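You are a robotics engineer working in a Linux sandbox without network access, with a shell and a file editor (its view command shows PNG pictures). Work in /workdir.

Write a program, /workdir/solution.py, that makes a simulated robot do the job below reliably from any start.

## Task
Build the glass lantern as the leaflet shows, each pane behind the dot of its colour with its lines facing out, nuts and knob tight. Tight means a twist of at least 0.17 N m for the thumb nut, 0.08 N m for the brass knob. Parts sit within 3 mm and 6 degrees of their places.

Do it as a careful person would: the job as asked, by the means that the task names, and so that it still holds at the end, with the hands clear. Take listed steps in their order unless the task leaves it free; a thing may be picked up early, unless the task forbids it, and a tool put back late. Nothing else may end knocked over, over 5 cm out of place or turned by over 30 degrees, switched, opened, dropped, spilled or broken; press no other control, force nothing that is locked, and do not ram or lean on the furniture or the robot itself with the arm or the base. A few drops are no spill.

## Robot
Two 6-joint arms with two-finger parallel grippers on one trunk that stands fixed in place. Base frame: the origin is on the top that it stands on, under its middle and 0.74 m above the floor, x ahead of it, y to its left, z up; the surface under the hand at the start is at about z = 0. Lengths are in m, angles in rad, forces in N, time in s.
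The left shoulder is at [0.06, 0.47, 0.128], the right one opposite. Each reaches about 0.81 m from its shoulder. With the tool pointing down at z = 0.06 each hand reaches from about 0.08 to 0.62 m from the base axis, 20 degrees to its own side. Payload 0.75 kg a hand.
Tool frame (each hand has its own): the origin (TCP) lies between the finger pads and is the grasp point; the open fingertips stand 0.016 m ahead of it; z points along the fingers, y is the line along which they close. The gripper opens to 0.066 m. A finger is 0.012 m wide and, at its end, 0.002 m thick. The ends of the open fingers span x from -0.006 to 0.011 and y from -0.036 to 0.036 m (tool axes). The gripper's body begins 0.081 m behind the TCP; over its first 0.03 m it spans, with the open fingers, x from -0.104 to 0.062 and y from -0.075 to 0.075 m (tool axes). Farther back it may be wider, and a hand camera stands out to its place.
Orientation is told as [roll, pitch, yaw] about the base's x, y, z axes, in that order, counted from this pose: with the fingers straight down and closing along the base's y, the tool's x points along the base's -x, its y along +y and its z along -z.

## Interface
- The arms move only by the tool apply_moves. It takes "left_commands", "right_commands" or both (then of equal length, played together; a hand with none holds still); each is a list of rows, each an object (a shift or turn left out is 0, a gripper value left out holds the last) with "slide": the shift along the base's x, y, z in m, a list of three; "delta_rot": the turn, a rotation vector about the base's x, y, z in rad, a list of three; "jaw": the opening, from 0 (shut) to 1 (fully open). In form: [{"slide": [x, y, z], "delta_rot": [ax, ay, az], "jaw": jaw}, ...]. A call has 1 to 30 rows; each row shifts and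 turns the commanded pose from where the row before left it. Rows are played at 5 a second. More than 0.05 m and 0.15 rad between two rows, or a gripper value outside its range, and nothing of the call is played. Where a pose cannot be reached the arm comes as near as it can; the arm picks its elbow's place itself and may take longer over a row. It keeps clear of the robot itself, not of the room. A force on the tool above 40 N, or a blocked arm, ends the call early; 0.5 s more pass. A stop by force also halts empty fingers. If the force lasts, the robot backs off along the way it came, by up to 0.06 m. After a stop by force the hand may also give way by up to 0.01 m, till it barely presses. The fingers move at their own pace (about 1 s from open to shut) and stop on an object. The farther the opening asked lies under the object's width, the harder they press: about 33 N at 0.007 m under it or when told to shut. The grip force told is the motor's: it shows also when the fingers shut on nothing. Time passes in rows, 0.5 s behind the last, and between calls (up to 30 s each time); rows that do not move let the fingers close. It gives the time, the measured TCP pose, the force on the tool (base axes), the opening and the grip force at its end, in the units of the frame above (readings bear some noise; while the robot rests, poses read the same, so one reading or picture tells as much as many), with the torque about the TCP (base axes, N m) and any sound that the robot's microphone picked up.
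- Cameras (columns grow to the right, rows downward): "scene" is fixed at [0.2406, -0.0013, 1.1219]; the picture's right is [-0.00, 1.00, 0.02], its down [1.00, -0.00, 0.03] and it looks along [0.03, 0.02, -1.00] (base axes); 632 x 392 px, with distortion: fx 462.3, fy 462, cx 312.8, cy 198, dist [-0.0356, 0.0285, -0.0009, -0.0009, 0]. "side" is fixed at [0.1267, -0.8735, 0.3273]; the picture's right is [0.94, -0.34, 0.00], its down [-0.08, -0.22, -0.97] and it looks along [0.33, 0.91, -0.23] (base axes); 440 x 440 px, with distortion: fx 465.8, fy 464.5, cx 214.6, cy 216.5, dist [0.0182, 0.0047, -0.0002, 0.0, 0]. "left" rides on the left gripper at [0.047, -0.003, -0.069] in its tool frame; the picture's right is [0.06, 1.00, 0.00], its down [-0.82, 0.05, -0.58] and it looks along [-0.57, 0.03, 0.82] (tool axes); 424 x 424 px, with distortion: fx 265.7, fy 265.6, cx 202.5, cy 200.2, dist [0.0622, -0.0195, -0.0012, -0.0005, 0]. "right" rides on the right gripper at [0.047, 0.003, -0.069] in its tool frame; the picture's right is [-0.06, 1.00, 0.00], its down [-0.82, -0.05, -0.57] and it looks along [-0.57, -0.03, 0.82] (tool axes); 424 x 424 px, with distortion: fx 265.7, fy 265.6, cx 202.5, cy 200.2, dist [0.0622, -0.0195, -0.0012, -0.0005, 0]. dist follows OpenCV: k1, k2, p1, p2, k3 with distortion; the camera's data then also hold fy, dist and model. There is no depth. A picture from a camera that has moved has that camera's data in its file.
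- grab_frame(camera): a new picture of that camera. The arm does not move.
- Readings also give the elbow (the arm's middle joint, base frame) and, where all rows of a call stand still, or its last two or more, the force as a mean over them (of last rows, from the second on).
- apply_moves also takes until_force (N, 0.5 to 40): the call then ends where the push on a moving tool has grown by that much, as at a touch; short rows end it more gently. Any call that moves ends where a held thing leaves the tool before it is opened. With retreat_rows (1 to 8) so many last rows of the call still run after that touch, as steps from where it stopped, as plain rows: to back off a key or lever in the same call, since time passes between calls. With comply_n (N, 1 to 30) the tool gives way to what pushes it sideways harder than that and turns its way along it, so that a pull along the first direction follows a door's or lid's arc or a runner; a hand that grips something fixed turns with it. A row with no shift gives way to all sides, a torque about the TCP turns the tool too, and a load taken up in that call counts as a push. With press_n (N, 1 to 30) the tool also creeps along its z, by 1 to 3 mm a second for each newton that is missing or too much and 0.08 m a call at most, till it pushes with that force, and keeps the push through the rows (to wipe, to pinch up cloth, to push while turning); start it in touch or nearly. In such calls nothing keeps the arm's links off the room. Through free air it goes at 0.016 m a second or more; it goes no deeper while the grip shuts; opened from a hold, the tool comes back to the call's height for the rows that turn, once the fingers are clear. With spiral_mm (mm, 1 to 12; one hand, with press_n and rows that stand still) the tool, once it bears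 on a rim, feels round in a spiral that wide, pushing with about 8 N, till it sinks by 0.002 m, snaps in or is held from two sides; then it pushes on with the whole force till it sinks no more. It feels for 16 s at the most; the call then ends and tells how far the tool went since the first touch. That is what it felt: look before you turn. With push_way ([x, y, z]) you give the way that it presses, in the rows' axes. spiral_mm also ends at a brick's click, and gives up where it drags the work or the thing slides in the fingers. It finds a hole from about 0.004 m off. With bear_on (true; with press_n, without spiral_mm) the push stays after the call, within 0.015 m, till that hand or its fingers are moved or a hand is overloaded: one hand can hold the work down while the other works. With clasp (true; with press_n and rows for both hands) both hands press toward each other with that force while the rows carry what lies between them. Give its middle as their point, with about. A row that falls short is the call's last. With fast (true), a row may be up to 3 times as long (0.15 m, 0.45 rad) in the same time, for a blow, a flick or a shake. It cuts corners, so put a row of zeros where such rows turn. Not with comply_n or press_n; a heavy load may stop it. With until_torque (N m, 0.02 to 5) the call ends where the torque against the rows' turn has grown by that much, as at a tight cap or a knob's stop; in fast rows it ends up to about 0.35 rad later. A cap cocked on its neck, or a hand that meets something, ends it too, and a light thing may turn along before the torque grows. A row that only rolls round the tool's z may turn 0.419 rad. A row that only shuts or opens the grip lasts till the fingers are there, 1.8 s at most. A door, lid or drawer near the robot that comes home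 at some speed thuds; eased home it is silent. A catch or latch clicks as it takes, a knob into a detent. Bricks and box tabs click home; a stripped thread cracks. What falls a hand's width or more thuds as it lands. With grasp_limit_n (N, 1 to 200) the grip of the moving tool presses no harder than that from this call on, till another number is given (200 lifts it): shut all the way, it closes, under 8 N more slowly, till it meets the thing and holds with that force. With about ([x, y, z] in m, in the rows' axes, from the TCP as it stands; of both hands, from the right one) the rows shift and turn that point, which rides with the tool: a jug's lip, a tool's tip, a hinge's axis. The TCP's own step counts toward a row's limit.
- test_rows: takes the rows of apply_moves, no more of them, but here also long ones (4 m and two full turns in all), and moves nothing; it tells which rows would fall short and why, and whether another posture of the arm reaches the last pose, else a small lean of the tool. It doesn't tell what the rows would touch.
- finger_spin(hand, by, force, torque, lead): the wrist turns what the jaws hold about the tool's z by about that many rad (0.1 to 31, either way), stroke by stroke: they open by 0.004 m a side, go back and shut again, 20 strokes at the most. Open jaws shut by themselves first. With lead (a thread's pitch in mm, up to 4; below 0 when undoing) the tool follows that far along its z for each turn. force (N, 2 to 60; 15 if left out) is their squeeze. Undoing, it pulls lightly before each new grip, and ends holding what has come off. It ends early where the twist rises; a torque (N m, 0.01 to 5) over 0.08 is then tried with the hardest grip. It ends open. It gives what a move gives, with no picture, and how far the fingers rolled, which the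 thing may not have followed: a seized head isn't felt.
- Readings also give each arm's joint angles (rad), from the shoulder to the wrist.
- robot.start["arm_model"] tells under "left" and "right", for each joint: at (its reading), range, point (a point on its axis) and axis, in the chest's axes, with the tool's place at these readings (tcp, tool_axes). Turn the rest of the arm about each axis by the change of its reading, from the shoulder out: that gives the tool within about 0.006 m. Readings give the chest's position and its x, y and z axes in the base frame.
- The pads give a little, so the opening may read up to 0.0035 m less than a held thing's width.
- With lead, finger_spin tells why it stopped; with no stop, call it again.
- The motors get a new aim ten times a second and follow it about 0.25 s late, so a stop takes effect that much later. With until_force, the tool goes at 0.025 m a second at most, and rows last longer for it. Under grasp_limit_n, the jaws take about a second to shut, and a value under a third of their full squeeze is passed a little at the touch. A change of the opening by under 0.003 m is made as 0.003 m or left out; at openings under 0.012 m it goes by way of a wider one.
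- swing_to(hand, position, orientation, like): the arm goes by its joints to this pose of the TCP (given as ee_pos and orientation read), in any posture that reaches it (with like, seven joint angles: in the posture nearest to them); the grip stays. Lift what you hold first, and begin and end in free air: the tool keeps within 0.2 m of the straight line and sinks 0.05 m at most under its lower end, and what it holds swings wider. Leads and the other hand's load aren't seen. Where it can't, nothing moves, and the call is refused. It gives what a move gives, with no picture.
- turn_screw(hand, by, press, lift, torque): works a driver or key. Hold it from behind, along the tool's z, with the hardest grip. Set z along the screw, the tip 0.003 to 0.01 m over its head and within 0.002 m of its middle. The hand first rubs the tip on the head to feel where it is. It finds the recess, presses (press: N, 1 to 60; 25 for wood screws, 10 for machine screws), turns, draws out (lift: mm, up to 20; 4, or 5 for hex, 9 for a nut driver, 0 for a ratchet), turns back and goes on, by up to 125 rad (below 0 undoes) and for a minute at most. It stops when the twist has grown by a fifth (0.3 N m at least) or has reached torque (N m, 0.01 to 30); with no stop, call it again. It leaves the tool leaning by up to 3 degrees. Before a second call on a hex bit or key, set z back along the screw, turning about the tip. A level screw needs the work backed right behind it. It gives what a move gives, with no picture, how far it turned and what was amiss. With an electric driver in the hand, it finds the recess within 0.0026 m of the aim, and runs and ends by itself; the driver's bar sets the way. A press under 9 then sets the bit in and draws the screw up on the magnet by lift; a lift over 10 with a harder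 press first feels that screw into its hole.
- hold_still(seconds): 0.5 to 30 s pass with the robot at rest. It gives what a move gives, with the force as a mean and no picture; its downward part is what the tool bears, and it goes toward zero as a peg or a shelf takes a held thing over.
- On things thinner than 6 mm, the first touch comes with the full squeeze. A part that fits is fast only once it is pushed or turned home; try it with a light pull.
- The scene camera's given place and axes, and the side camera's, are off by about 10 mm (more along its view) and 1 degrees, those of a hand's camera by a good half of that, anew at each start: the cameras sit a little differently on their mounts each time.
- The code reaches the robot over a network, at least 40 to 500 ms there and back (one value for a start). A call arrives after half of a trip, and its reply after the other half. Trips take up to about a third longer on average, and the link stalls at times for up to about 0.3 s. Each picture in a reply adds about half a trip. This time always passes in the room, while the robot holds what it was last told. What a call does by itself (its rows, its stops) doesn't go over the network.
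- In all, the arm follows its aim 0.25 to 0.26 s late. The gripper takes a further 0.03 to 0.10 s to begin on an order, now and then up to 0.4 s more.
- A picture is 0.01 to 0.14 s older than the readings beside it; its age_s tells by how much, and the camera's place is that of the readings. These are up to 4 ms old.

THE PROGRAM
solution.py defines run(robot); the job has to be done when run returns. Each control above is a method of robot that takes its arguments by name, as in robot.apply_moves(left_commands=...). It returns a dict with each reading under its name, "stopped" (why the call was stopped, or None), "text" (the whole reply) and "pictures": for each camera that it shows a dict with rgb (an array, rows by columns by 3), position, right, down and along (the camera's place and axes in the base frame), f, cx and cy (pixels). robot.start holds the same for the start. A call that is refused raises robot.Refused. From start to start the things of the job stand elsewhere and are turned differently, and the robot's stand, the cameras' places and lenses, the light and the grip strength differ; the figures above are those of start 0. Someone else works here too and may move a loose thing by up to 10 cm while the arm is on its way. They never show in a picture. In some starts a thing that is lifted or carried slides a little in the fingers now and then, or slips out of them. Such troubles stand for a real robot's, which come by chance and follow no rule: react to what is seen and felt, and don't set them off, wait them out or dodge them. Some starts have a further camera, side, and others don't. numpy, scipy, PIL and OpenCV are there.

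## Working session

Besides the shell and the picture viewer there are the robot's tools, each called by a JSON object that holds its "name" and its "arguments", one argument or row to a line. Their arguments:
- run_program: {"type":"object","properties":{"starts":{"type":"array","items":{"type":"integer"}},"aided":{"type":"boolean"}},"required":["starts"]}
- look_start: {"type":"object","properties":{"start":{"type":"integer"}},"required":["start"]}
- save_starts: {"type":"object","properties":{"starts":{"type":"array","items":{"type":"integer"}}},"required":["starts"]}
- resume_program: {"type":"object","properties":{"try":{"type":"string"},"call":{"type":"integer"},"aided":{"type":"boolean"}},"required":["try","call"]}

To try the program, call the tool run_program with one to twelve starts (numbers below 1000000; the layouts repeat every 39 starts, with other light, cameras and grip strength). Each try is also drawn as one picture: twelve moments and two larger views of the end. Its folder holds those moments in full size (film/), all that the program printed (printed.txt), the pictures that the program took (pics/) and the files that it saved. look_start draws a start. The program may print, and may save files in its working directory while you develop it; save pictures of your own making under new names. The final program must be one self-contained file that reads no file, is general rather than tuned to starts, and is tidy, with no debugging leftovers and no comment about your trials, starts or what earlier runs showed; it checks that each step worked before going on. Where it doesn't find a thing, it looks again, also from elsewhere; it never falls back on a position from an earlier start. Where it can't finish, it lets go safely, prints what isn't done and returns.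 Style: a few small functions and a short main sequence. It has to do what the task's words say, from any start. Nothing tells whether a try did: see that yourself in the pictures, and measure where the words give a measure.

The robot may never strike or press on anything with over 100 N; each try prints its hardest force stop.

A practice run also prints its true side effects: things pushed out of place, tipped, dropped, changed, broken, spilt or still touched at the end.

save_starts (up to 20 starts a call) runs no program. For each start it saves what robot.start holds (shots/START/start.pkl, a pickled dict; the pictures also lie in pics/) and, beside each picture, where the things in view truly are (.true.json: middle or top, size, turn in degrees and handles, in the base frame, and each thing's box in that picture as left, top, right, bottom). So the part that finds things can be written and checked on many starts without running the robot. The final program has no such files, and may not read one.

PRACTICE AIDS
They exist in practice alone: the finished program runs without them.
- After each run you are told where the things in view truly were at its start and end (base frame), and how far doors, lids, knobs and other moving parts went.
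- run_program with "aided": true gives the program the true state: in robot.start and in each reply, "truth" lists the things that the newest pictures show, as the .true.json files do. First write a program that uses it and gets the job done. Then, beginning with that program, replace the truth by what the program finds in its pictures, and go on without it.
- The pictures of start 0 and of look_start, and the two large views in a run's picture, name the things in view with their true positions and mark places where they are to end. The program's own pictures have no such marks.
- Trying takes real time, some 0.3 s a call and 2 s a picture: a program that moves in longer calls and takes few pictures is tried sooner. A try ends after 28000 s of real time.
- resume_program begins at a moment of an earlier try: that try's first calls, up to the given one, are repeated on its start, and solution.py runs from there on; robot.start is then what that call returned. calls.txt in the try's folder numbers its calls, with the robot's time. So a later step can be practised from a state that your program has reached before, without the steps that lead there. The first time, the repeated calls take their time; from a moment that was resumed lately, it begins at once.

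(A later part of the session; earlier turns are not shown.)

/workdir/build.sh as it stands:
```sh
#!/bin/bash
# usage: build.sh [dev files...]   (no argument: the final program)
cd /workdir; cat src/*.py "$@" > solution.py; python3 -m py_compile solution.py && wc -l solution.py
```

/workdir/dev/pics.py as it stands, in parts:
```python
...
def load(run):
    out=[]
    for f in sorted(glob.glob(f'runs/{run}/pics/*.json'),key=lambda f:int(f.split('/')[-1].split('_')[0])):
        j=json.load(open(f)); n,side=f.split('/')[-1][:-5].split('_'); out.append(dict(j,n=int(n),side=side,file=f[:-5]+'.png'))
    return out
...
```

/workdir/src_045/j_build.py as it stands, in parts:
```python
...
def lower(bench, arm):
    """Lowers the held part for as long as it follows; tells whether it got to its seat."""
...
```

```bash
cd /workdir; cat tmp/p.sh; ls runs | tail -4; grep -n "SABOTAGE\|Trouble\|FEEL\|RESULT.*pane\|RECOVER" runs/046_start232/printed.txt | cut -c1-170; echo; awk '/---- red pane/{f=1} f' runs/046_start237/printed.txt | head -120 | cut -c1-170
```

```text
p () { awk -v a=$2 -v b=$3 '{n=$1; gsub(/[\[\]]/,"",n); if (n+0>=a && n+0<=b || $1=="Trouble:" && last>=a && last<=b) print; if (n+0>0) last=n+0}' runs/${R:-027}_start$1/printed.txt | sed 's/(the readings.*//; s/; the commanded.*//; s/ \+/ /g; s/ -0\.0\b/ 0/g; s/ 0\.0\b/ 0/g; s/ fit / /; s/ | base.*//' | cut -c1-${W:-130}; }
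o () { grep -E "^[0-9]+ (RESULT|RECOVER|END)|Trouble|STOP|LEAVE|Not done" runs/${R:-027}_start$1/printed.txt | sed 's/; the commanded.*//; s/ \+/ /g; s/ deg, share//; s/RESULT //' | cut -c1-110 | tr '\n' ';'; echo; }
044_start238
044_start239
046_start232
046_start237
172:448 SABOTAGE off-centre grip 0.016
180:Trouble: the blue pane has shifted in the fingers
181:462 RECOVER
185:Trouble: the blue pane has shifted in the fingers
186:470 RECOVER
188:  483 FEEL True 0.6 2.0 1.8 0.5 -0.1 0.3 [-1.1 -1.8 -4.2]
210:589 RESULT blue pane [ 0.  -0.6 -0.4] 0.8 deg, share 0.80
217:597 SABOTAGE off-centre grip -0.02
225:Trouble: the purple pane has shifted in the fingers
226:611 RECOVER
232:Trouble: the purple pane has shifted in the fingers
233:619 RECOVER
235:  631 FEEL True 1.6 1.7 0.9 0.6 -0.5 0.5 [ 2.7  0.6 -0.5]
258:740 RESULT purple pane [-0.   0.2  0.4] -0.7 deg, share 0.91
265:748 SABOTAGE off-centre grip 0.009
282:787 RESULT red pane [ 0.1 -0.1  2. ] -1.0 deg, share 0.80
289:794 SABOTAGE off-centre grip -0.014
297:Trouble: the orange pane has shifted in the fingers
298:808 RECOVER
302:Trouble: the orange pane has shifted in the fingers
303:816 RECOVER
305:  828 FEEL True 0.9 1.2 0.9 0.4 -0.9 -0.6 [ 3.2  0.  -1.1]
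327:935 RESULT orange pane [0.  0.3 0.5] 0.7 deg, share 0.83
334:943 SABOTAGE off-centre grip 0.02
342:Trouble: the yellow pane has shifted in the fingers
343:957 RECOVER
347:Trouble: the yellow pane has shifted in the fingers
348:965 RECOVER
350:  975 FEEL False 3.2 -1.7 17.5 -0.2 -0.7 0.1 [ 3.2  2.  -4.2]
352:  980 FEEL False 2.9 2.6 17.5 0.1 -0.7 0.8 [-5.8 -0.7 -6.3]
354:  988 FEEL True 2.9 -1.2 -0.5 -0.2 -0.3 0.8 [-2.4 -1.1 -3.3]
376:1094 RESULT yellow pane [ 0.  -0.5 -0. ] 0.5 deg, share 0.87
383:1102 SABOTAGE off-centre grip -0.01
398:1136 RESULT green pane [ 0.  -0.9 -0.1] -0.2 deg, share 0.85

429 ---- red pane
  432 fit _lines/fetch pane 1.00 n[50] -0.9 1.4 -1.3 -0.0 0.0 -0.0
  432 LINES 0.161 facing -68
  435 fit _lines/fetch pane 0.98 n[50] 1.2 -1.2 -1.6 0.0 -0.0 -0.0
  435 LINES 0.785 facing 112
  435 plan pane red right cost 0.93 lean 0.00 q5 0.21 -> 2.78  (0.2s)
435 SABOTAGE off-centre grip 0.016
  437 fit loose/take pane 0.87 n[46] 0.1 0.2 -1.3 0.0 -0.0 0.2
  440 fit loose/close_in pane 0.79 n[48] 3.7 1.5 -4.6 0.0 -0.0 -0.3
  443 fit loose/close_in pane 0.83 n[44] -2.7 -1.1 4.4 -0.0 0.0 -0.6
  447 fit loose/close_in pane 0.87 n[45] 0.0 0.1 -0.3 -0.0 0.0 0.1
  448 grip pane opening 0.0051 off -0.6 0.3 -0.8 
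  451 WATCH left d 0.225 dip 0.30 skew 0.50 along -0.48 lean 0.77 (2.6s)
  453 M hover 0.22/105 L 0.74/1104 off -6.6 0.2 120.8 -0.2 tilt 1.1 0.4 | part 0.7 5.2 0.8 | base -0.5 -0.5 -0.5 0.3 | cam -1.6 -0.1 -0.6
  453 M hover 0.61/88 L 0.78/1050 off -17.3 0.6 122.2 -0.1 tilt -1.2 0.6 | part 0.2 -1.5 1.1 | base -0.0 -0.0 -0.1 -0.0 | cam 0.0 -0.3 -0.1
  453 fit held/hover pane 0.62 n[25, 63] -0.1 -0.0 0.1 -0.3 0.1 -0.0
  453 M hover 0.65/88 L 0.77/1051 off -17.2 0.5 122.4 -0.2 tilt -1.5 0.6 | part 0.0 0.0 0.1 | base 0.0 0.0 0.1 -0.0 | cam -0.0 0.3 0.2
Trouble: the red pane has shifted in the fingers
453 RECOVER
456 ---- red pane
  459 WATCH left d 0.202 dip 0.30 skew -1.00 along -0.90 lean 0.76 (2.9s)
  461 M hover 0.70/89 L 0.79/1057 off 1.8 0.6 138.6 0.1 tilt -0.3 -0.4 | part 0.1 -1.0 -0.8 | base -0.1 0.1 -0.1 -0.0 | cam 0.8 -0.1 0.2
  461 fit held/hover pane 0.71 n[26, 63] 0.0 -0.0 -0.0 -0.0 -0.0 -0.1
  461 M hover 0.71/89 L 0.78/1054 off 1.8 0.7 138.6 0.0 tilt -0.3 -0.5 | part 0.0 -0.0 0.0 | base 0.0 -0.0 0.0 -0.0 | cam -0.0 -0.1 -0.0
Trouble: the red pane has shifted in the fingers
461 RECOVER
  467 fit held/set_down pane 0.83 n[28] -0.5 -0.3 -2.7 0.2 -0.4 -0.0
  474 FEEL True -6.1 -1.1 1.8 0.5 2.6 0.3 [-5.9 -2.7 -6.8]
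  477 fit loose/set_down pane 0.88 n[45] 3.3 0.2 -4.0 -0.0 0.0 0.2
  544 LANTERN -0.1 -0.4 0.4 0.0 -0.0 0.1 1s
544 STOCK complete 31s ring(580,265,12) cap(436,-353,0) candle(390,-209,0) cup(449,-455,-1) nut(169,253,13) nut(229,169,13) nut(202,202,13) knob(555,-358,0)
544 ---- red pane
  546 fit _lines/fetch pane 1.00 n[50] -1.1 1.7 -1.2 -0.0 0.0 -0.0
  546 LINES 0.154 facing -67
  549 fit _lines/fetch pane 0.96 n[50] 0.9 -1.1 -0.7 0.0 -0.0 -0.0
  549 LINES 0.826 facing 113
  549 plan pane red right cost 0.92 lean 0.00 q5 0.20 -> 2.77  (0.2s)
  551 fit loose/take pane 0.96 n[70] -0.1 0.2 -0.7 0.0 -0.0 -0.7
  554 fit loose/close_in pane 0.91 n[69] -0.0 0.2 0.3 0.0 -0.0 -0.2
  557 fit loose/close_in pane 0.94 n[70] 0.8 0.3 -0.5 0.0 0.0 0.3
  558 grip pane opening 0.0051 off 0.7 0.3 -0.4 
  561 WATCH left d 0.226 dip 0.30 skew 0.51 along -0.48 lean 0.77 (2.8s)
  563 M hover 0.67/103 L 0.79/1157 off -2.6 -0.6 116.9 0.1 tilt 0.0 0.7 | part 0.8 1.7 -2.4 | base 0.1 0.2 -0.1 0.1 | cam -1.9 0.5 -0.1
  563 fit held/hover pane 0.68 n[40, 63] 0.0 -0.0 -0.0 -0.0 -0.0 0.0
  563 M hover 0.64/105 L 0.78/1156 off -3.4 -0.4 116.9 0.2 tilt 0.4 0.5 | part 0.3 0.7 -0.0 | base -0.0 -0.0 -0.0 -0.0 | cam 0.0 -0.3 -0.1
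  566 M line_up 0.67/103 L 0.78/1138 off 1.1 -0.5 109.5 0.4 tilt 0.3 -0.3 | part -0.1 -0.4 0.0 | base 0.2 0.1 0.1 -0.0 | cam 0.2 -0.1 -0.0
  566 fit held/line_up pane 0.68 n[42, 63] 0.0 -0.0 -0.0 -0.0 0.0 0.1
  566 M line_up 0.68/105 L 0.78/1136 off 1.1 -0.3 109.5 0.6 tilt 0.4 -0.3 | part 0.1 0.0 -0.0 | base -0.0 -0.0 -0.0 -0.0 | cam 0.1 -0.3 -0.0
  569 M line_up 0.70/106 L 0.78/1128 off 1.1 -0.3 107.8 0.1 tilt 0.2 -0.2 | part 0.0 -0.0 -0.3 | base -0.1 0.1 0.0 -0.0 | cam 0.1 -0.5 -0.1
  569 fit held/line_up pane 0.71 n[43, 63] 0.0 -0.0 -0.0 -0.0 0.0 0.1
  569 M line_up 0.70/107 L 0.78/1127 off 1.2 -0.3 107.6 0.3 tilt 0.0 -0.1 | part 0.0 -0.0 -0.1 | base -0.0 0.0 -0.0 0.0 | cam 0.0 -0.0 -0.1
  572 M line_up 0.73/107 L 0.76/1140 off -0.0 0.3 107.8 -0.1 tilt 0.5 0.0 | part 0.0 0.1 0.3 | base -0.1 0.3 -0.0 0.0 | cam -0.5 1.1 0.3
  572 LINED probe [0. 0.] off [-0.    0.27  6.39] turn -0.1 tilt [0.5 0. ] [12.4 21.1  9. ]
  575 M lower 0.73/92 L 0.78/1062 off -0.6 0.3 93.5 -0.2 tilt 1.0 -0.1 | part 0.0 0.7 -0.0 | base 0.1 -0.4 -0.1 0.0 | cam 0.1 -0.4 -0.2
  578 M lower 0.75/83 L 0.77/965 off -1.7 0.5 73.9 0.0 tilt 1.1 -0.7 | part 0.9 1.5 -0.4 | base 0.3 -0.1 0.4 0.0 | cam 0.2 0.0 0.4
  581 M lower 0.54/21 L 0.73/728 off -1.1 -0.4 -0.6 0.2 tilt 0.6 -0.0 | part -0.8 0.4 -2.0 | base -0.5 -0.1 -0.1 -0.2 | cam -0.6 0.2 0.1
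  585 M leave 0.67/69 L 0.76/985 off 0.0 -0.1 -0.2 0.8 tilt 0.0 0.0 | part -0.3 -0.0 -0.6 | base -0.2 -0.0 -0.4 -0.0 | cam -0.2 0.1 -0.4
585 RESULT red pane [ 0.  -0.1 -0.2] 0.8 deg, share 0.67
586 ---- orange pane
  590 fit _lines/fetch pane 1.00 n[50] -0.9 1.1 -0.9 0.0 -0.0 0.0
  590 LINES 0.114 facing -69
  593 fit _lines/fetch pane 0.79 n[80] 0.6 -1.3 -0.7 0.0 -0.0 0.0
  593 LINES 0.348 facing 111
  593 plan pane orange right cost 0.96 lean 0.00 q5 0.71 -> 1.82  (0.3s)
593 SABOTAGE off-centre grip -0.02
  595 fit loose/take pane 1.00 n[71] 0.4 0.2 -0.6 -0.0 0.0 0.4
  598 fit loose/close_in pane 1.00 n[70] 0.0 -0.1 0.3 -0.0 0.0 0.0
  601 fit loose/close_in pane 1.00 n[70] 0.2 -0.0 0.2 -0.0 0.0 0.0
  602 grip pane opening 0.0051 off 0.3 -0.2 0.2 
  [603] STOP apply_moves stopped in row 8 (right hand): the held thing left the tool; the commanded pose is now the measured one
Trouble: stopped in row 8 (right hand): the held thing left the tool; the commanded pose is now the measured one
603 RECOVER
  675 LANTERN 0.2 -0.1 -0.2 0.0 -0.0 0.1 1s
675 STOCK complete 27s ring(579,264,11) cap(435,-353,1) candle(390,-209,1) cup(449,-454,0) nut(202,203,14) nut(228,170,14) nut(170,252,14) knob(555,-358,1)
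675 ---- orange pane
  677 fit _lines/fetch pane 0.76 n[80] -0.5 1.0 -0.7 -0.0 -0.0 0.0
  677 LINES 0.008 facing -69
  680 fit _lines/fetch pane 0.96 n[50] 1.1 -1.4 -1.5 0.0 0.0 -0.0
  680 LINES 0.509 facing 111
  680 plan pane orange right cost 0.94 lean 0.00 q5 -0.18 -> 1.82  (0.2s)
  682 fit loose/take pane 0.99 n[70] 0.0 0.3 -1.1 0.0 -0.0 0.1
Trouble: the pane is no longer as it was seen
682 RECOVER
  754 LANTERN 0.0 -0.0 0.7 -0.0 -0.0 0.0 1s
754 STOCK {'pane': -1} 27s ring(580,265,11) cap(436,-353,0) candle(390,-209,0) cup(449,-455,0) nut(170,252,13) nut(230,169,15) nut(202,202,12) knob(555,-358,0)
754 ---- orange pane
Trouble: no pane was found
754 RECOVER
  826 LANTERN -0.0 0.1 -0.2 -0.0 0.0 -0.0 1s
826 STOCK {'nut': -1} 32s ring(579,265,12) cap(436,-353,0) candle(390,-209,0) cup(449,-455,0) nut(169,252,12) nut(201,203,14) knob(555,-358,0)
826 ---- orange pane
  828 fit _lines/fetch pane 0.80 n[80] -0.1 0.9 -1.0 0.0 -0.0 0.0
  828 LINES 0.018 facing -69
  831 fit _lines/fetch pane 0.95 n[50] 1.4 -1.6 -1.7 0.0 0.0 0.0
  831 LINES 0.498 facing 111
  831 plan pane orange right cost 0.95 lean 0.00 q5 -0.18 -> 1.82  (0.2s)
  833 fit loose/take pane 0.99 n[70] 0.4 0.2 -1.0 0.0 0.0 0.3
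Trouble: the pane is no longer as it was seen
833 RECOVER
  905 LANTERN 0.1 0.0 0.4 0.0 -0.0 0.1 1s
905 STOCK complete 24s ring(578,265,14) cap(436,-353,0) candle(390,-209,1) cup(449,-455,0) nut(202,202,14) nut(170,251,14) nut(229,170,12) knob(555,-358,0)
905 ---- orange pane
  907 fit _lines/fetch pane 0.78 n[80] -1.0 1.4 -0.4 0.0 0.0 -0.0
  907 LINES 0.015 facing -69
  910 fit _lines/fetch pane 0.94 n[50] 0.7 -1.6 -0.9 0.0 -0.0 -0.0
  910 LINES 0.554 facing 111
  910 plan pane orange right cost 0.98 lean 0.00 q5 -0.19 -> 1.82  (0.2s)
  912 fit loose/take pane 0.99 n[70] -0.0 0.1 -0.7 0.0 0.0 -0.3
Trouble: the pane is no longer as it was seen
912 RECOVER
  984 LANTERN -0.3 0.0 -0.6 -0.0 0.0 -0.0 1s
984 STOCK complete 26s ring(579,265,12) cap(436,-353,0) candle(390,-209,0) cup(449,-454,0) nut(169,253,14) nut(229,170,14) nut(202,203,15) knob(555,-358,0)
984 ---- orange pane
  986 fit _lines/fetch pane 0.78 n[80] -0.5 1.1 -1.0 -0.0 -0.0 -0.0
  986 LINES 0.009 facing -68
  989 fit _lines/fetch pane 0.95 n[50] 0.9 -1.3 -1.9 0.0 -0.0 -0.0
  989 LINES 0.527 facing 112
  989 plan pane orange right cost 0.94 lean 0.00 q5 -0.19 -> 1.82  (0.2s)
  991 fit loose/take pane 0.99 n[70] 0.1 0.1 -1.2 0.0 0.0 -0.4
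Trouble: the pane is no longer as it was seen
```

View /workdir/runs/046_start237/film.png

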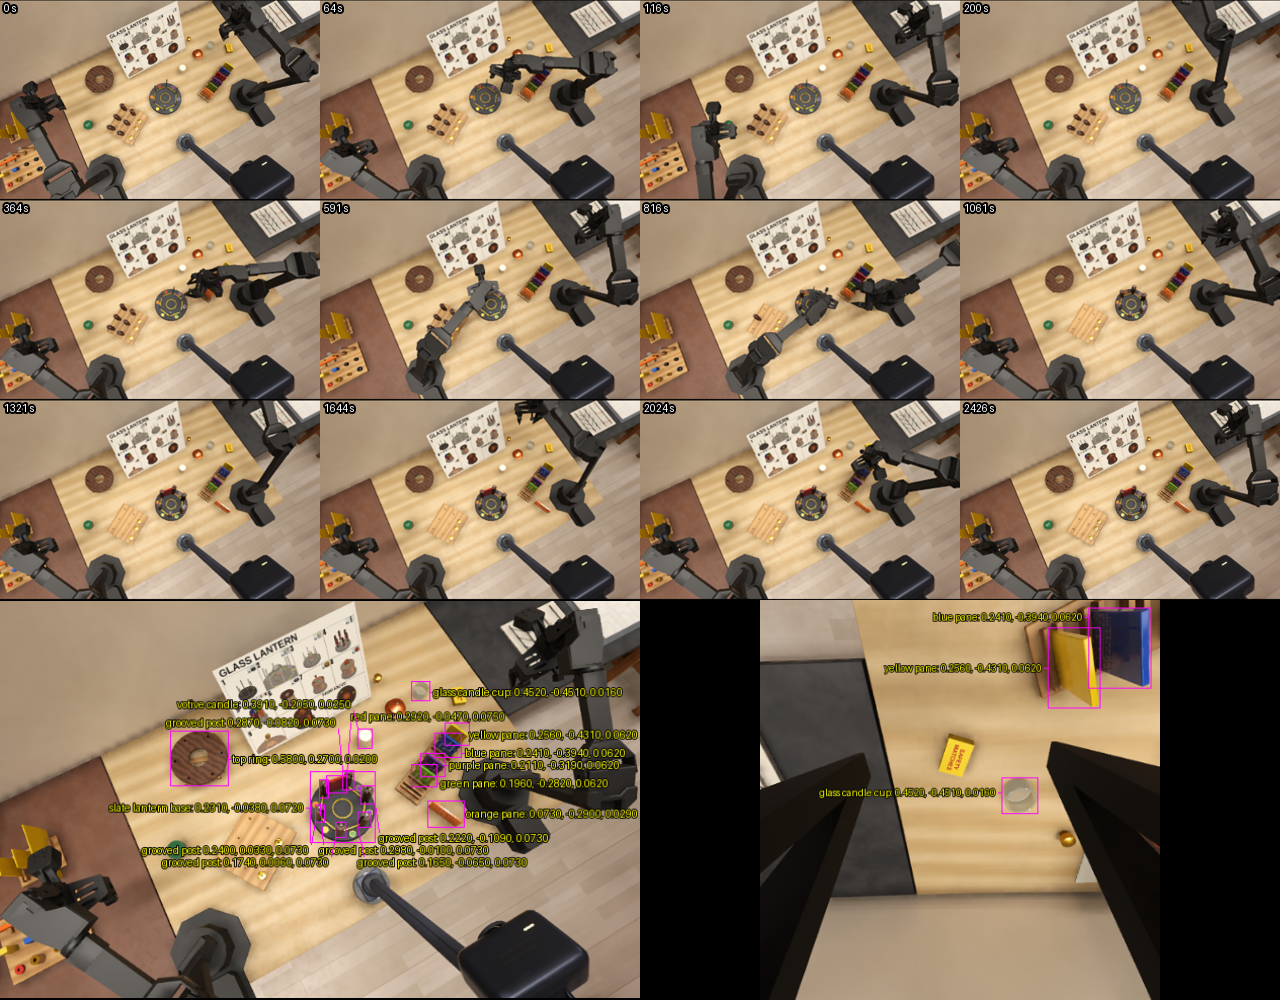

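```bash
cd /workdir && cat > tmp/a.py <<'E'
from dev.lab import *
import pickle
f=open('runs/046_start237/replies.pkl','rb')
while True:
    try: n,name,kw,q=pickle.load(f)
    except EOFError: break
    if 601<=n<=605: print(n,name,len(kw.get('right_commands',[])),q.get('time'),q.get('right_ee_pos'),q.get('right_gripper_width'),q.get('stopped'),[l for l in q['text'].splitlines() if 'sound' in l.lower() or 'thud' in l.lower()])
E
./py tmp/a.py; grep -l "left the tool" runs/0{30,32,35,36,39,40,44}*/printed.txt | wc -l; grep -h -B3 "STOP.*left the tool" runs/0{30,32,35,39,40}*/printed.txt | grep -E "grip|STOP" | cut -c1-70 | head -50
```

```text
601 grab_frame 0 None None None None []
602 apply_moves 1 1232.0 [0.1591, -0.251, 0.0971] 0.0051 None []
603 apply_moves 9 1234.6 [0.1582, -0.2514, 0.1576] 0.0 stopped in row 8 (right hand): the held thing left the tool; the commanded pose is now the measured one []
604 apply_moves 0 1235.7 [0.1582, -0.2514, 0.1576] 0.0 None []
605 apply_moves 0 1236.6 [0.1582, -0.2514, 0.1576] 0.0 None []
17
  116 grip knob opening 0.0240 off 1.1 -1.0 1.9 
  [117] STOP apply_moves stopped in row 9 (right hand): the held thing
  272 grip candle opening 0.0388 off 0.7 -0.0 1.4 
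  [273] STOP apply_moves stopped in row 7 (right hand): the held thing
  1311 grip nut opening 0.0239 off 0.7 2.3 2.7 
  [1313] STOP apply_moves stopped in row 9 (right hand): the held thin
  223 grip cup opening 0.0488 off -0.5 0.2 1.4 
  [224] STOP apply_moves stopped in row 7 (right hand): the held thing
  290 grip candle opening 0.0385 off 0.3 -0.1 1.6 
  [291] STOP apply_moves stopped in row 8 (right hand): the held thing
  [827] STOP apply_moves stopped in row 4 (right hand): the held thing
  1287 grip nut opening 0.0223 off 0.8 0.1 0.5 
  [1288] STOP apply_moves stopped in row 7 (left hand): the held thing
  813 grip pane opening 0.0052 off 1.0 0.7 1.6 
  [814] STOP apply_moves stopped in row 9 (right hand): the held thing
  893 grip nut opening 0.0228 off 1.9 0.7 1.3 
  [894] STOP apply_moves stopped in row 6 (left hand): the held thing 
  884 grip ring opening 0.0563 off 0.1 0.5 0.4 
  [885] STOP apply_moves stopped in row 7 (left hand): the held thing 
  109 grip candle opening 0.0384 off 0.0 -0.2 0.9 
  [111] STOP apply_moves stopped in row 5 (right hand): the held thing
  [1077] STOP apply_moves stopped in row 7 (left hand): the held thing
  663 grip pane opening 0.0053 off 0.7 0.7 2.8 
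  [664] STOP apply_moves stopped in row 8 (right hand): the held thing
  626 grip pane opening 0.0053 off 0.7 -0.1 0.4 
  [627] STOP apply_moves stopped in row 7 (right hand): the held thing
  713 grip pane opening 0.0053 off -0.7 0.1 1.4 
  [714] STOP apply_moves stopped in row 8 (right hand): the held thing
```

```bash
cd /workdir && ./build.sh && cp solution.py final_047.py && diff -rq src src_045
```

```text
2199 solution.py
```

{"name": "run_program", "arguments": {
  "starts": [240,241,242,243,244,245,246,247,248,249]
}}

```text
start 240: the program ran to its end; ended at 2832 s after 1684 calls; force stops 0; side effects: none; picture: runs/047_start240/film.png
truly, at the start (base frame, m): slate lantern base middle [0.414, 0.032, 0.072], turned -7.0 degrees; grooved post middle [0.308, 0.339, 0.067], turned -5.0 degrees; grooved post middle [0.302, 0.274, 0.067], turned -5.0 degrees; grooved post middle [0.296, 0.209, 0.067], turned -5.0 degrees; grooved post middle [0.368, 0.333, 0.067], turned -5.0 degrees; grooved post middle [0.361, 0.268, 0.067], turned -5.0 degrees; grooved post middle [0.355, 0.204, 0.067], turned -5.0 degrees; red pane middle [0.221, -0.311, 0.062], turned -162.0 degrees; orange pane middle [0.185, -0.197, 0.062], turned -162.0 degrees; yellow pane middle [0.246, -0.387, 0.062], turned -162.0 degrees; green pane middle [0.197, -0.235, 0.062], turned -162.0 degrees; blue pane middle [0.234, -0.349, 0.062], turned -162.0 degrees; purple pane middle [0.209, -0.273, 0.062], turned -162.0 degrees; glass candle cup middle [0.238, 0.064, 0.016], turned 9.0 degrees; votive candle middle [0.242, -0.088, 0.025], turned -114.0 degrees; top ring middle [0.531, 0.374, 0.02], turned -83.0 degrees
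truly, at the end (base frame, m): slate lantern base middle [0.223, -0.022, 0.072], turned 31.0 degrees; grooved post middle [0.224, -0.094, 0.073], turned -87.0 degrees; grooved post middle [0.162, -0.059, 0.073], turned -149.0 degrees; grooved post middle [0.222, 0.05, 0.073], turned 90.0 degrees; grooved post middle [0.286, -0.057, 0.073], turned -29.0 degrees; grooved post middle [0.284, 0.015, 0.073], turned 31.0 degrees; grooved post middle [0.16, 0.013, 0.073], turned 152.0 degrees; red pane middle [0.255, -0.075, 0.075], turned 31.0 degrees; orange pane middle [0.285, -0.022, 0.075], turned 91.0 degrees; yellow pane middle [0.254, 0.032, 0.075], turned 151.0 degrees; green pane middle [0.191, 0.032, 0.075], turned -149.0 degrees; blue pane middle [0.161, -0.023, 0.075], turned -89.0 degrees; purple pane middle [0.193, -0.077, 0.075], turned -29.0 degrees; glass candle cup middle [0.223, -0.022, 0.036], turned 11.0 degrees; votive candle middle [0.223, -0.022, 0.05], turned -113.0 degrees; top ring middle [0.224, -0.021, 0.13], turned -149.0 degrees

start 241: the program ran to its end; ended at 3402 s after 1618 calls; force stops 0; side effects: none; picture: runs/047_start241/film.png
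truly, at the start (base frame, m): slate lantern base middle [0.198, -0.024, 0.072], turned -84.0 degrees; grooved post middle [0.219, 0.276, 0.067], turned 29.0 degrees; grooved post middle [0.25, 0.219, 0.067], turned 29.0 degrees; grooved post middle [0.281, 0.162, 0.067], turned 29.0 degrees; grooved post middle [0.272, 0.305, 0.067], turned 29.0 degrees; grooved post middle [0.303, 0.248, 0.067], turned 29.0 degrees; grooved post middle [0.334, 0.191, 0.067], turned 29.0 degrees; red pane middle [0.211, -0.326, 0.062], turned -166.0 degrees; orange pane middle [0.181, -0.21, 0.062], turned -166.0 degrees; yellow pane middle [0.23, -0.404, 0.062], turned -166.0 degrees; green pane middle [0.191, -0.248, 0.062], turned -166.0 degrees; blue pane middle [0.221, -0.365, 0.062], turned -166.0 degrees; purple pane middle [0.201, -0.287, 0.062], turned -166.0 degrees; glass candle cup middle [0.432, 0.037, 0.016], turned 122.0 degrees; votive candle middle [0.599, -0.449, 0.025], turned -63.0 degrees; top ring middle [0.558, 0.256, 0.02], turned -96.0 degrees
truly, at the end (base frame, m): slate lantern base middle [0.197, -0.024, 0.072], turned -85.0 degrees; grooved post middle [0.203, -0.096, 0.073], turned -84.0 degrees; grooved post middle [0.138, -0.065, 0.073], turned -144.0 degrees; grooved post middle [0.192, 0.047, 0.073], turned 93.0 degrees; grooved post middle [0.262, -0.055, 0.073], turned -26.0 degrees; grooved post middle [0.257, 0.016, 0.073], turned 36.0 degrees; grooved post middle [0.132, 0.006, 0.073], turned 156.0 degrees; red pane middle [0.136, -0.03, 0.075], turned -85.0 degrees; orange pane middle [0.171, -0.081, 0.075], turned -26.0 degrees; yellow pane middle [0.232, -0.076, 0.075], turned 34.0 degrees; green pane middle [0.26, -0.02, 0.075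], turned 94.0 degrees; blue pane middle [0.224, 0.031, 0.075], turned 155.0 degrees; purple pane middle [0.161, 0.026, 0.075], turned -145.0 degrees; glass candle cup middle [0.198, -0.024, 0.036], turned 82.0 degrees; votive candle middle [0.198, -0.023, 0.05], turned -90.0 degrees; top ring middle [0.198, -0.025, 0.13], turned 154.0 degrees
Trouble: the cup is no longer as it was seen

start 242: the program ran to its end; ended at 3341 s after 1684 calls; force stops 0; side effects: none; picture: runs/047_start242/film.png
truly, at the start (base frame, m): slate lantern base middle [0.314, 0.034, 0.072], turned 83.0 degrees; grooved post middle [0.254, 0.354, 0.067], turned 0.0 degrees; grooved post middle [0.254, 0.289, 0.067], turned 0.0 degrees; grooved post middle [0.254, 0.224, 0.067], turned 0.0 degrees; grooved post middle [0.314, 0.354, 0.067], turned 0.0 degrees; grooved post middle [0.314, 0.289, 0.067], turned 0.0 degrees; grooved post middle [0.314, 0.224, 0.067], turned 0.0 degrees; red pane middle [0.157, -0.279, 0.062], turned -170.0 degrees; orange pane middle [0.136, -0.16, 0.062], turned -170.0 degrees; yellow pane middle [0.17, -0.357, 0.062], turned -170.0 degrees; green pane middle [0.143, -0.2, 0.062], turned -170.0 degrees; blue pane middle [0.163, -0.318, 0.062], turned -170.0 degrees; purple pane middle [0.15, -0.239, 0.062], turned -170.0 degrees; glass candle cup middle [0.384, -0.133, 0.016], turned 158.0 degrees; votive candle middle [0.442, -0.373, 0.025], turned 33.0 degrees; top ring middle [0.541, 0.38, 0.02], turned -111.0 degrees
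truly, at the end (base frame, m): slate lantern base middle [0.209, -0.029, 0.072], turned 99.0 degrees; grooved post middle [0.197, 0.042, 0.073], turned 100.0 degrees; grooved post middle [0.22, -0.099, 0.073], turned -81.0 degrees; grooved post middle [0.141, -0.003, 0.073], turned 159.0 degrees; grooved post middle [0.265, 0.017, 0.073], turned 39.0 degrees; grooved post middle [0.276, -0.054, 0.073], turned -23.0 degrees; grooved post middle [0.153, -0.074, 0.073], turned -140.0 degrees; red pane middle [0.271, -0.019, 0.075], turned 99.0 degrees; orange pane middle [0.232, 0.03, 0.075], turned 160.0 degrees; yellow pane middle [0.169, 0.019, 0.075], turned -141.0 degrees; green pane middle [0.148, -0.038, 0.075], turned -81.0 degrees; blue pane middle [0.187, -0.086, 0.075], turned -20.0 degrees; purple pane middle [0.248, -0.076, 0.075], turned 39.0 degrees; glass candle cup middle [0.209, -0.028, 0.036], turned 152.0 degrees; votive candle middle [0.209, -0.028, 0.05], turned 88.0 degrees; top ring middle [0.208, -0.029, 0.13], turned 159.0 degrees

start 243: the program ran to its end; ended at 3073 s after 1606 calls; force stops 0; side effects: none; picture: runs/047_start243/film.png
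truly, at the start (base frame, m): slate lantern base middle [0.376, 0.042, 0.072], turned -110.0 degrees; grooved post middle [0.276, 0.39, 0.067], turned -2.0 degrees; grooved post middle [0.274, 0.325, 0.067], turned -2.0 degrees; grooved post middle [0.272, 0.26, 0.067], turned -2.0 degrees; grooved post middle [0.336, 0.388, 0.067], turned -2.0 degrees; grooved post middle [0.334, 0.323, 0.067], turned -2.0 degrees; grooved post middle [0.332, 0.258, 0.067], turned -2.0 degrees; red pane middle [0.259, -0.266, 0.062], turned -146.0 degrees; orange pane middle [0.191, -0.167, 0.062], turned -146.0 degrees; yellow pane middle [0.304, -0.332, 0.062], turned -146.0 degrees; green pane middle [0.214, -0.2, 0.062], turned -146.0 degrees; blue pane middle [0.281, -0.299, 0.062], turned -146.0 degrees; purple pane middle [0.236, -0.233, 0.062], turned -146.0 degrees; glass candle cup middle [0.58, -0.225, 0.016], turned 72.0 degrees; votive candle middle [0.185, 0.017, 0.025], turned -47.0 degrees; top ring middle [0.554, 0.394, 0.02], turned -100.0 degrees
truly, at the end (base frame, m): slate lantern base middle [0.192, -0.019, 0.072], turned -94.0 degrees; grooved post middle [0.197, 0.052, 0.073], turned 86.0 degrees; grooved post middle [0.252, -0.059, 0.073], turned -34.0 degrees; grooved post middle [0.128, -0.051, 0.073], turned -152.0 degrees; grooved post middle [0.132, 0.021, 0.073], turned 146.0 degrees; grooved post middle [0.257, 0.013, 0.073], turned 29.0 degrees; grooved post middle [0.187, -0.091, 0.073], turned -93.0 degrees; red pane middle [0.131, -0.014, 0.075], turned -94.0 degrees; orange pane middle [0.158, -0.07, 0.075], turned -35.0 degrees; yellow pane middle [0.22, -0.074, 0.075], turned 26.0 degrees; green pane middle [0.254, -0.023, 0.075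], turned 85.0 degrees; blue pane middle [0.226, 0.033, 0.075], turned 146.0 degrees; purple pane middle [0.165, 0.036, 0.075], turned -154.0 degrees; glass candle cup middle [0.192, -0.018, 0.036], turned 52.0 degrees; votive candle middle [0.192, -0.02, 0.05], turned -21.0 degrees; top ring middle [0.193, -0.019, 0.13], turned -154.0 degrees

start 244: the program ran to its end; ended at 3083 s after 1741 calls; force stops 0; side effects: none; picture: runs/047_start244/film.png
truly, at the start (base frame, m): slate lantern base middle [0.231, 0.03, 0.072], turned 78.0 degrees; grooved post middle [0.27, 0.365, 0.067], turned -9.0 degrees; grooved post middle [0.26, 0.3, 0.067], turned -9.0 degrees; grooved post middle [0.25, 0.236, 0.067], turned -9.0 degrees; grooved post middle [0.329, 0.355, 0.067], turned -9.0 degrees; grooved post middle [0.319, 0.291, 0.067], turned -9.0 degrees; grooved post middle [0.309, 0.227, 0.067], turned -9.0 degrees; red pane middle [0.232, -0.26, 0.062], turned 180.0 degrees; orange pane middle [0.232, -0.14, 0.062], turned 180.0 degrees; yellow pane middle [0.232, -0.34, 0.062], turned 180.0 degrees; green pane middle [0.232, -0.18, 0.062], turned 180.0 degrees; blue pane middle [0.232, -0.3, 0.062], turned 180.0 degrees; purple pane middle [0.232, -0.22, 0.062], turned 180.0 degrees; glass candle cup middle [0.341, -0.148, 0.016], turned -37.0 degrees; votive candle middle [0.124, -0.182, 0.025], turned -177.0 degrees; top ring middle [0.541, 0.369, 0.02], turned -105.0 degrees
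truly, at the end (base frame, m): slate lantern base middle [0.197, -0.024, 0.072], turned 60.0 degrees; grooved post middle [0.268, -0.025, 0.073], turned -1.0 degrees; grooved post middle [0.161, -0.087, 0.073], turned -117.0 degrees; grooved post middle [0.162, 0.038, 0.073], turned 119.0 degrees; grooved post middle [0.233, 0.038, 0.073], turned 62.0 degrees; grooved post middle [0.232, -0.087, 0.073], turned -63.0 degrees; grooved post middle [0.125, -0.024, 0.073], turned -179.0 degrees; red pane middle [0.25, -0.056, 0.075], turned 60.0 degrees; orange pane middle [0.251, 0.007, 0.075], turned 119.0 degrees; yellow pane middle [0.198, 0.038, 0.075], turned 180.0 degrees; green pane middle [0.144, 0.006, 0.075], turned -121.0 degrees; blue pane middle [0.143, -0.055, 0.075], turned -61.0 degrees; purple pane middle [0.197, -0.086, 0.075], turned -1.0 degrees; glass candle cup middle [0.197, -0.025, 0.036], turned -69.0 degrees; votive candle middle [0.196, -0.024, 0.05], turned 154.0 degrees; top ring middle [0.197, -0.024, 0.13], turned 180.0 degrees
Trouble: the post 4 is not in its place

start 245: the program ran to its end; ended at 2653 s after 1561 calls; force stops 0; side effects: none; picture: runs/047_start245/film.png
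truly, at the start (base frame, m): slate lantern base middle [0.248, -0.01, 0.072], turned 172.0 degrees; grooved post middle [0.277, 0.352, 0.067], turned 10.0 degrees; grooved post middle [0.287, 0.288, 0.067], turned 10.0 degrees; grooved post middle [0.298, 0.224, 0.067], turned 10.0 degrees; grooved post middle [0.336, 0.362, 0.067], turned 10.0 degrees; grooved post middle [0.347, 0.298, 0.067], turned 10.0 degrees; grooved post middle [0.357, 0.234, 0.067], turned 10.0 degrees; red pane middle [0.27, -0.319, 0.062], turned 175.0 degrees; orange pane middle [0.28, -0.2, 0.062], turned 175.0 degrees; yellow pane middle [0.263, -0.399, 0.062], turned 175.0 degrees; green pane middle [0.277, -0.239, 0.062], turned 175.0 degrees; blue pane middle [0.267, -0.359, 0.062], turned 175.0 degrees; purple pane middle [0.274, -0.279, 0.062], turned 175.0 degrees; glass candle cup middle [0.385, -0.194, 0.016], turned 52.0 degrees; votive candle middle [0.498, -0.36, 0.025], turned -174.0 degrees; top ring middle [0.559, 0.367, 0.02], turned -80.0 degrees
truly, at the end (base frame, m): slate lantern base middle [0.225, -0.038, 0.072], turned 170.0 degrees; grooved post middle [0.295, -0.051, 0.073], turned -11.0 degrees; grooved post middle [0.178, -0.093, 0.073], turned -131.0 degrees; grooved post middle [0.201, 0.03, 0.073], turned 109.0 degrees; grooved post middle [0.272, 0.017, 0.073], turned 50.0 degrees; grooved post middle [0.249, -0.105, 0.073], turned -69.0 degrees; grooved post middle [0.154, -0.024, 0.073], turned 169.0 degrees; red pane middle [0.237, 0.023, 0.075], turned 170.0 degrees; orange pane middle [0.178, 0.003, 0.075], turned -130.0 degrees; yellow pane middle [0.166, -0.057, 0.075], turned -71.0 degrees; green pane middle [0.214, -0.1, 0.075], turned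 -10.0 degrees; blue pane middle [0.272, -0.077, 0.075], turned 50.0 degrees; purple pane middle [0.283, -0.017, 0.075], turned 110.0 degrees; votive candle middle [0.224, -0.038, 0.05], turned -124.0 degrees; top ring middle [0.224, -0.038, 0.13], turned 170.0 degrees; copper cowl middle [0.225, -0.038, 0.149], turned 48.0 degrees

start 246: the program ran to its end; ended at 3208 s after 1706 calls; force stops 0; side effects: none; picture: runs/047_start246/film.png
truly, at the start (base frame, m): slate lantern base middle [0.324, 0.041, 0.072], turned 177.0 degrees; grooved post middle [0.245, 0.386, 0.067], turned -3.0 degrees; grooved post middle [0.241, 0.321, 0.067], turned -3.0 degrees; grooved post middle [0.237, 0.256, 0.067], turned -3.0 degrees; grooved post middle [0.305, 0.382, 0.067], turned -3.0 degrees; grooved post middle [0.301, 0.318, 0.067], turned -3.0 degrees; grooved post middle [0.297, 0.253, 0.067], turned -3.0 degrees; red pane middle [0.225, -0.265, 0.062], turned -169.0 degrees; orange pane middle [0.201, -0.147, 0.062], turned -169.0 degrees; yellow pane middle [0.241, -0.343, 0.062], turned -169.0 degrees; green pane middle [0.209, -0.186, 0.062], turned -169.0 degrees; blue pane middle [0.233, -0.304, 0.062], turned -169.0 degrees; purple pane middle [0.217, -0.225, 0.062], turned -169.0 degrees; glass candle cup middle [0.334, -0.122, 0.016], turned 99.0 degrees; votive candle middle [0.407, -0.328, 0.025], turned -157.0 degrees; top ring middle [0.525, 0.412, 0.02], turned -64.0 degrees
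truly, at the end (base frame, m): slate lantern base middle [0.192, 0.003, 0.072], turned -151.0 degrees; grooved post middle [0.193, 0.075, 0.073], turned 88.0 degrees; grooved post middle [0.129, -0.031, 0.073], turned -153.0 degrees; grooved post middle [0.19, -0.069, 0.073], turned -93.0 degrees; grooved post middle [0.255, 0.038, 0.073], turned 32.0 degrees; grooved post middle [0.131, 0.041, 0.073], turned 148.0 degrees; grooved post middle [0.254, -0.035, 0.073], turned -31.0 degrees; red pane middle [0.162, 0.058, 0.075], turned -151.0 degrees; orange pane middle [0.13, 0.006, 0.075], turned -91.0 degrees; yellow pane middle [0.159, -0.05, 0.075], turned -31.0 degrees; green pane middle [0.222, -0.053, 0.075], turned 29.0 degrees; blue pane middle [0.255, 0.003, 0.075], turned 90.0 degrees; purple pane middle [0.224, 0.056, 0.075], turned 149.0 degrees; glass candle cup middle [0.192, 0.003, 0.036], turned 68.0 degrees; votive candle middle [0.193, 0.003, 0.05], turned -113.0 degrees; top ring middle [0.191, 0.003, 0.13], turned -151.0 degrees
Trouble: the top ring sticks

start 247: the program ran to its end; ended at 2842 s after 1566 calls; force stops 0; side effects: none; picture: runs/047_start247/film.png
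truly, at the start (base frame, m): slate lantern base middle [0.369, 0.011, 0.072], turned 121.0 degrees; grooved post middle [0.218, 0.333, 0.067], turned 7.0 degrees; grooved post middle [0.226, 0.268, 0.067], turned 7.0 degrees; grooved post middle [0.234, 0.204, 0.067], turned 7.0 degrees; grooved post middle [0.278, 0.34, 0.067], turned 7.0 degrees; grooved post middle [0.286, 0.276, 0.067], turned 7.0 degrees; grooved post middle [0.294, 0.211, 0.067], turned 7.0 degrees; red pane middle [0.29, -0.295, 0.062], turned -180.0 degrees; orange pane middle [0.29, -0.175, 0.062], turned -180.0 degrees; yellow pane middle [0.29, -0.375, 0.062], turned -180.0 degrees; green pane middle [0.29, -0.215, 0.062], turned -180.0 degrees; blue pane middle [0.29, -0.335, 0.062], turned -180.0 degrees; purple pane middle [0.29, -0.255, 0.062], turned -180.0 degrees; glass candle cup middle [0.472, -0.212, 0.016], turned -5.0 degrees; votive candle middle [0.287, -0.442, 0.025], turned 122.0 degrees; top ring middle [0.517, 0.379, 0.02], turned -93.0 degrees
truly, at the end (base frame, m): slate lantern base middle [0.226, -0.025, 0.072], turned 139.0 degrees; grooved post middle [0.279, -0.073, 0.073], turned -41.0 degrees; grooved post middle [0.158, -0.049, 0.073], turned -161.0 degrees; grooved post middle [0.24, 0.045, 0.073], turned 75.0 degrees; grooved post middle [0.294, -0.003, 0.073], turned 18.0 degrees; grooved post middle [0.212, -0.096, 0.073], turned -101.0 degrees; grooved post middle [0.171, 0.021, 0.073], turned 139.0 degrees; red pane middle [0.268, 0.021, 0.075], turned 139.0 degrees; orange pane middle [0.205, 0.033, 0.075], turned -160.0 degrees; yellow pane middle [0.165, -0.014, 0.075], turned -101.0 degrees; green pane middle [0.185, -0.073, 0.075], turned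 -41.0 degrees; blue pane middle [0.246, -0.085, 0.075], turned 19.0 degrees; purple pane middle [0.286, -0.039, 0.075], turned 78.0 degrees; glass candle cup middle [0.226, -0.025, 0.036], turned 43.0 degrees; votive candle middle [0.226, -0.024, 0.05], turned 126.0 degrees; top ring middle [0.225, -0.025, 0.13], turned -161.0 degrees

start 248: the program ran to its end; ended at 3558 s after 2132 calls; force stops 0; side effects: none; picture: runs/047_start248/film.png
truly, at the start (base frame, m): slate lantern base middle [0.346, -0.004, 0.072], turned -6.0 degrees; grooved post middle [0.219, 0.349, 0.067], turned 15.0 degrees; grooved post middle [0.237, 0.286, 0.067], turned 15.0 degrees; grooved post middle [0.254, 0.223, 0.067], turned 15.0 degrees; grooved post middle [0.277, 0.364, 0.067], turned 15.0 degrees; grooved post middle [0.294, 0.302, 0.067], turned 15.0 degrees; grooved post middle [0.312, 0.239, 0.067], turned 15.0 degrees; red pane middle [0.215, -0.289, 0.062], turned 147.0 degrees; orange pane middle [0.281, -0.188, 0.062], turned 147.0 degrees; yellow pane middle [0.171, -0.355, 0.062], turned 147.0 degrees; green pane middle [0.259, -0.222, 0.062], turned 147.0 degrees; blue pane middle [0.193, -0.322, 0.062], turned 147.0 degrees; purple pane middle [0.237, -0.255, 0.062], turned 147.0 degrees; glass candle cup middle [0.44, -0.239, 0.016], turned -151.0 degrees; votive candle middle [0.147, -0.063, 0.025], turned -155.0 degrees; top ring middle [0.615, 0.316, 0.02], turned -92.0 degrees
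truly, at the end (base frame, m): slate lantern base middle [0.221, -0.037, 0.072], turned -18.0 degrees; grooved post middle [0.205, 0.034, 0.073], turned 101.0 degrees; grooved post middle [0.236, -0.107, 0.073], turned -77.0 degrees; grooved post middle [0.168, -0.086, 0.073], turned -137.0 degrees; grooved post middle [0.274, 0.012, 0.073], turned 42.0 degrees; grooved post middle [0.152, -0.016, 0.073], turned 167.0 degrees; grooved post middle [0.289, -0.059, 0.073], turned -18.0 degrees; red pane middle [0.202, -0.097, 0.075], turned -18.0 degrees; orange pane middle [0.263, -0.083, 0.075], turned 42.0 degrees; yellow pane middle [0.282, -0.025, 0.075], turned 102.0 degrees; green pane middle [0.24, 0.022, 0.075], turned 162.0 degrees; blue pane middle [0.178, 0.009, 0.075], turned -138.0 degrees; purple pane middle [0.16, -0.052, 0.075], turned -78.0 degrees; glass candle cup middle [0.221, -0.037, 0.036], turned -138.0 degrees; votive candle middle [0.222, -0.037, 0.05], turned -172.0 degrees; top ring middle [0.22, -0.036, 0.13], turned -138.0 degrees
Trouble: the top ring is not seen in the fingers
Trouble: the lantern is no longer where it was seen
Trouble: the nut has slipped from the fingers
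Trouble: the nut has slipped from the fingers
Trouble: the nut has slipped from the fingers

start 249: the program ran to its end; ended at 2684 s after 1574 calls; force stops 0; side effects: none; picture: runs/047_start249/film.png
truly, at the start (base frame, m): slate lantern base middle [0.274, -0.04, 0.072], turned 5.0 degrees; grooved post middle [0.25, 0.295, 0.067], turned -2.0 degrees; grooved post middle [0.248, 0.23, 0.067], turned -2.0 degrees; grooved post middle [0.246, 0.165, 0.067], turned -2.0 degrees; grooved post middle [0.31, 0.293, 0.067], turned -2.0 degrees; grooved post middle [0.308, 0.228, 0.067], turned -2.0 degrees; grooved post middle [0.306, 0.163, 0.067], turned -2.0 degrees; red pane middle [0.274, -0.349, 0.062], turned 179.0 degrees; orange pane middle [0.276, -0.229, 0.062], turned 179.0 degrees; yellow pane middle [0.273, -0.429, 0.062], turned 179.0 degrees; green pane middle [0.275, -0.269, 0.062], turned 179.0 degrees; blue pane middle [0.273, -0.389, 0.062], turned 179.0 degrees; purple pane middle [0.275, -0.309, 0.062], turned 179.0 degrees; glass candle cup middle [0.08, -0.177, 0.016], turned -112.0 degrees; votive candle middle [0.447, -0.112, 0.025], turned 98.0 degrees; top ring middle [0.529, 0.307, 0.02], turned -88.0 degrees
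truly, at the end (base frame, m): slate lantern base middle [0.227, -0.045, 0.072], turned 2.0 degrees; grooved post middle [0.189, 0.017, 0.073], turned 123.0 degrees; grooved post middle [0.265, -0.106, 0.073], turned -59.0 degrees; grooved post middle [0.193, -0.108, 0.073], turned -119.0 degrees; grooved post middle [0.261, 0.019, 0.073], turned 60.0 degrees; grooved post middle [0.299, -0.042, 0.073], turned 3.0 degrees; grooved post middle [0.155, -0.047, 0.073], turned -176.0 degrees; red pane middle [0.229, -0.107, 0.075], turned 2.0 degrees; orange pane middle [0.282, -0.074, 0.075], turned 61.0 degrees; yellow pane middle [0.279, -0.012, 0.075], turned 122.0 degrees; green pane middle [0.225, 0.018, 0.075], turned -178.0 degrees; blue pane middle [0.172, -0.015, 0.075], turned -118.0 degrees; purple pane middle [0.174, -0.077, 0.075], turned -58.0 degrees; glass candle cup middle [0.228, -0.044, 0.036], turned -142.0 degrees; votive candle middle [0.228, -0.044, 0.05], turned 111.0 degrees; top ring middle [0.227, -0.045, 0.13], turned -119.0 degrees
```

```bash
cd /workdir; cmp solution.py final_047.py && echo same; ls runs/047_start248 runs/047_start248/film; for s in $(seq 240 249); do echo "== $s"; cat runs/047_start$s/printed.txt; done; head -5 runs/047_start248/calls.txt; tail -25 runs/047_start248/calls.txt | cut -c1-200; python3 -c "
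from PIL import Image;import glob
for f in sorted(glob.glob('runs/047_start248/film/*')): print(f,Image.open(f).size)"
```

```text
same
runs/047_start248:
calls.txt
film
film.png
pics
printed.txt
solution.py

runs/047_start248/film:
00_0s.png
01_62s.png
02_161s.png
03_298s.png
04_471s.png
05_934s.png
06_1152s.png
07_1575s.png
08_1944s.png
09_2393s.png
10_3269s.png
11_3558s.png
== 240
== 241
Trouble: the cup is no longer as it was seen
== 242
== 243
== 244
Trouble: the post 4 is not in its place
== 245
== 246
Trouble: the top ring sticks
== 247
== 248
Trouble: the top ring is not seen in the fingers
Trouble: the lantern is no longer where it was seen
Trouble: the nut has slipped from the fingers
Trouble: the nut has slipped from the fingers
Trouble: the nut has slipped from the fingers
== 249
1 3.2 s apply_moves
2 7.0 s apply_moves
3 7.1 s grab_frame
4 10.0 s apply_moves
5 10.1 s grab_frame
2108 3524.4 s apply_moves
2109 3525.4 s apply_moves
2110 3525.5 s grab_frame
2111 3525.6 s grab_frame
2112 3527.3 s apply_moves
2113 3528.3 s apply_moves
2114 3528.3 s grab_frame
2115 3528.5 s grab_frame
2116 3529.9 s apply_moves
2117 3531.1 s apply_moves
2118 3532.7 s apply_moves
2119 3534.1 s apply_moves
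2120 3535.5 s apply_moves
2121 3536.4 s apply_moves
2122 3537.6 s apply_moves
2123 3539.6 s apply_moves
2124 3539.7 s grab_frame
2125 3539.8 s grab_frame
2126 3541.1 s apply_moves
2127 3541.9 s apply_moves
2128 3542.9 s apply_moves
2129 3543.8 s apply_moves
2130 3549.4 s apply_moves
2131 3556.2 s apply_moves
2132 3557.6 s apply_moves
runs/047_start248/film/00_0s.png (640, 400)
runs/047_start248/film/01_62s.png (640, 400)
runs/047_start248/film/02_161s.png (640, 400)
runs/047_start248/film/03_298s.png (640, 400)
runs/047_start248/film/04_471s.png (640, 400)
runs/047_start248/film/05_934s.png (640, 400)
runs/047_start248/film/06_1152s.png (640, 400)
runs/047_start248/film/07_1575s.png (640, 400)
runs/047_start248/film/08_1944s.png (640, 400)
runs/047_start248/film/09_2393s.png (640, 400)
runs/047_start248/film/10_3269s.png (640, 400)
runs/047_start248/film/11_3558s.png (640, 400)
```

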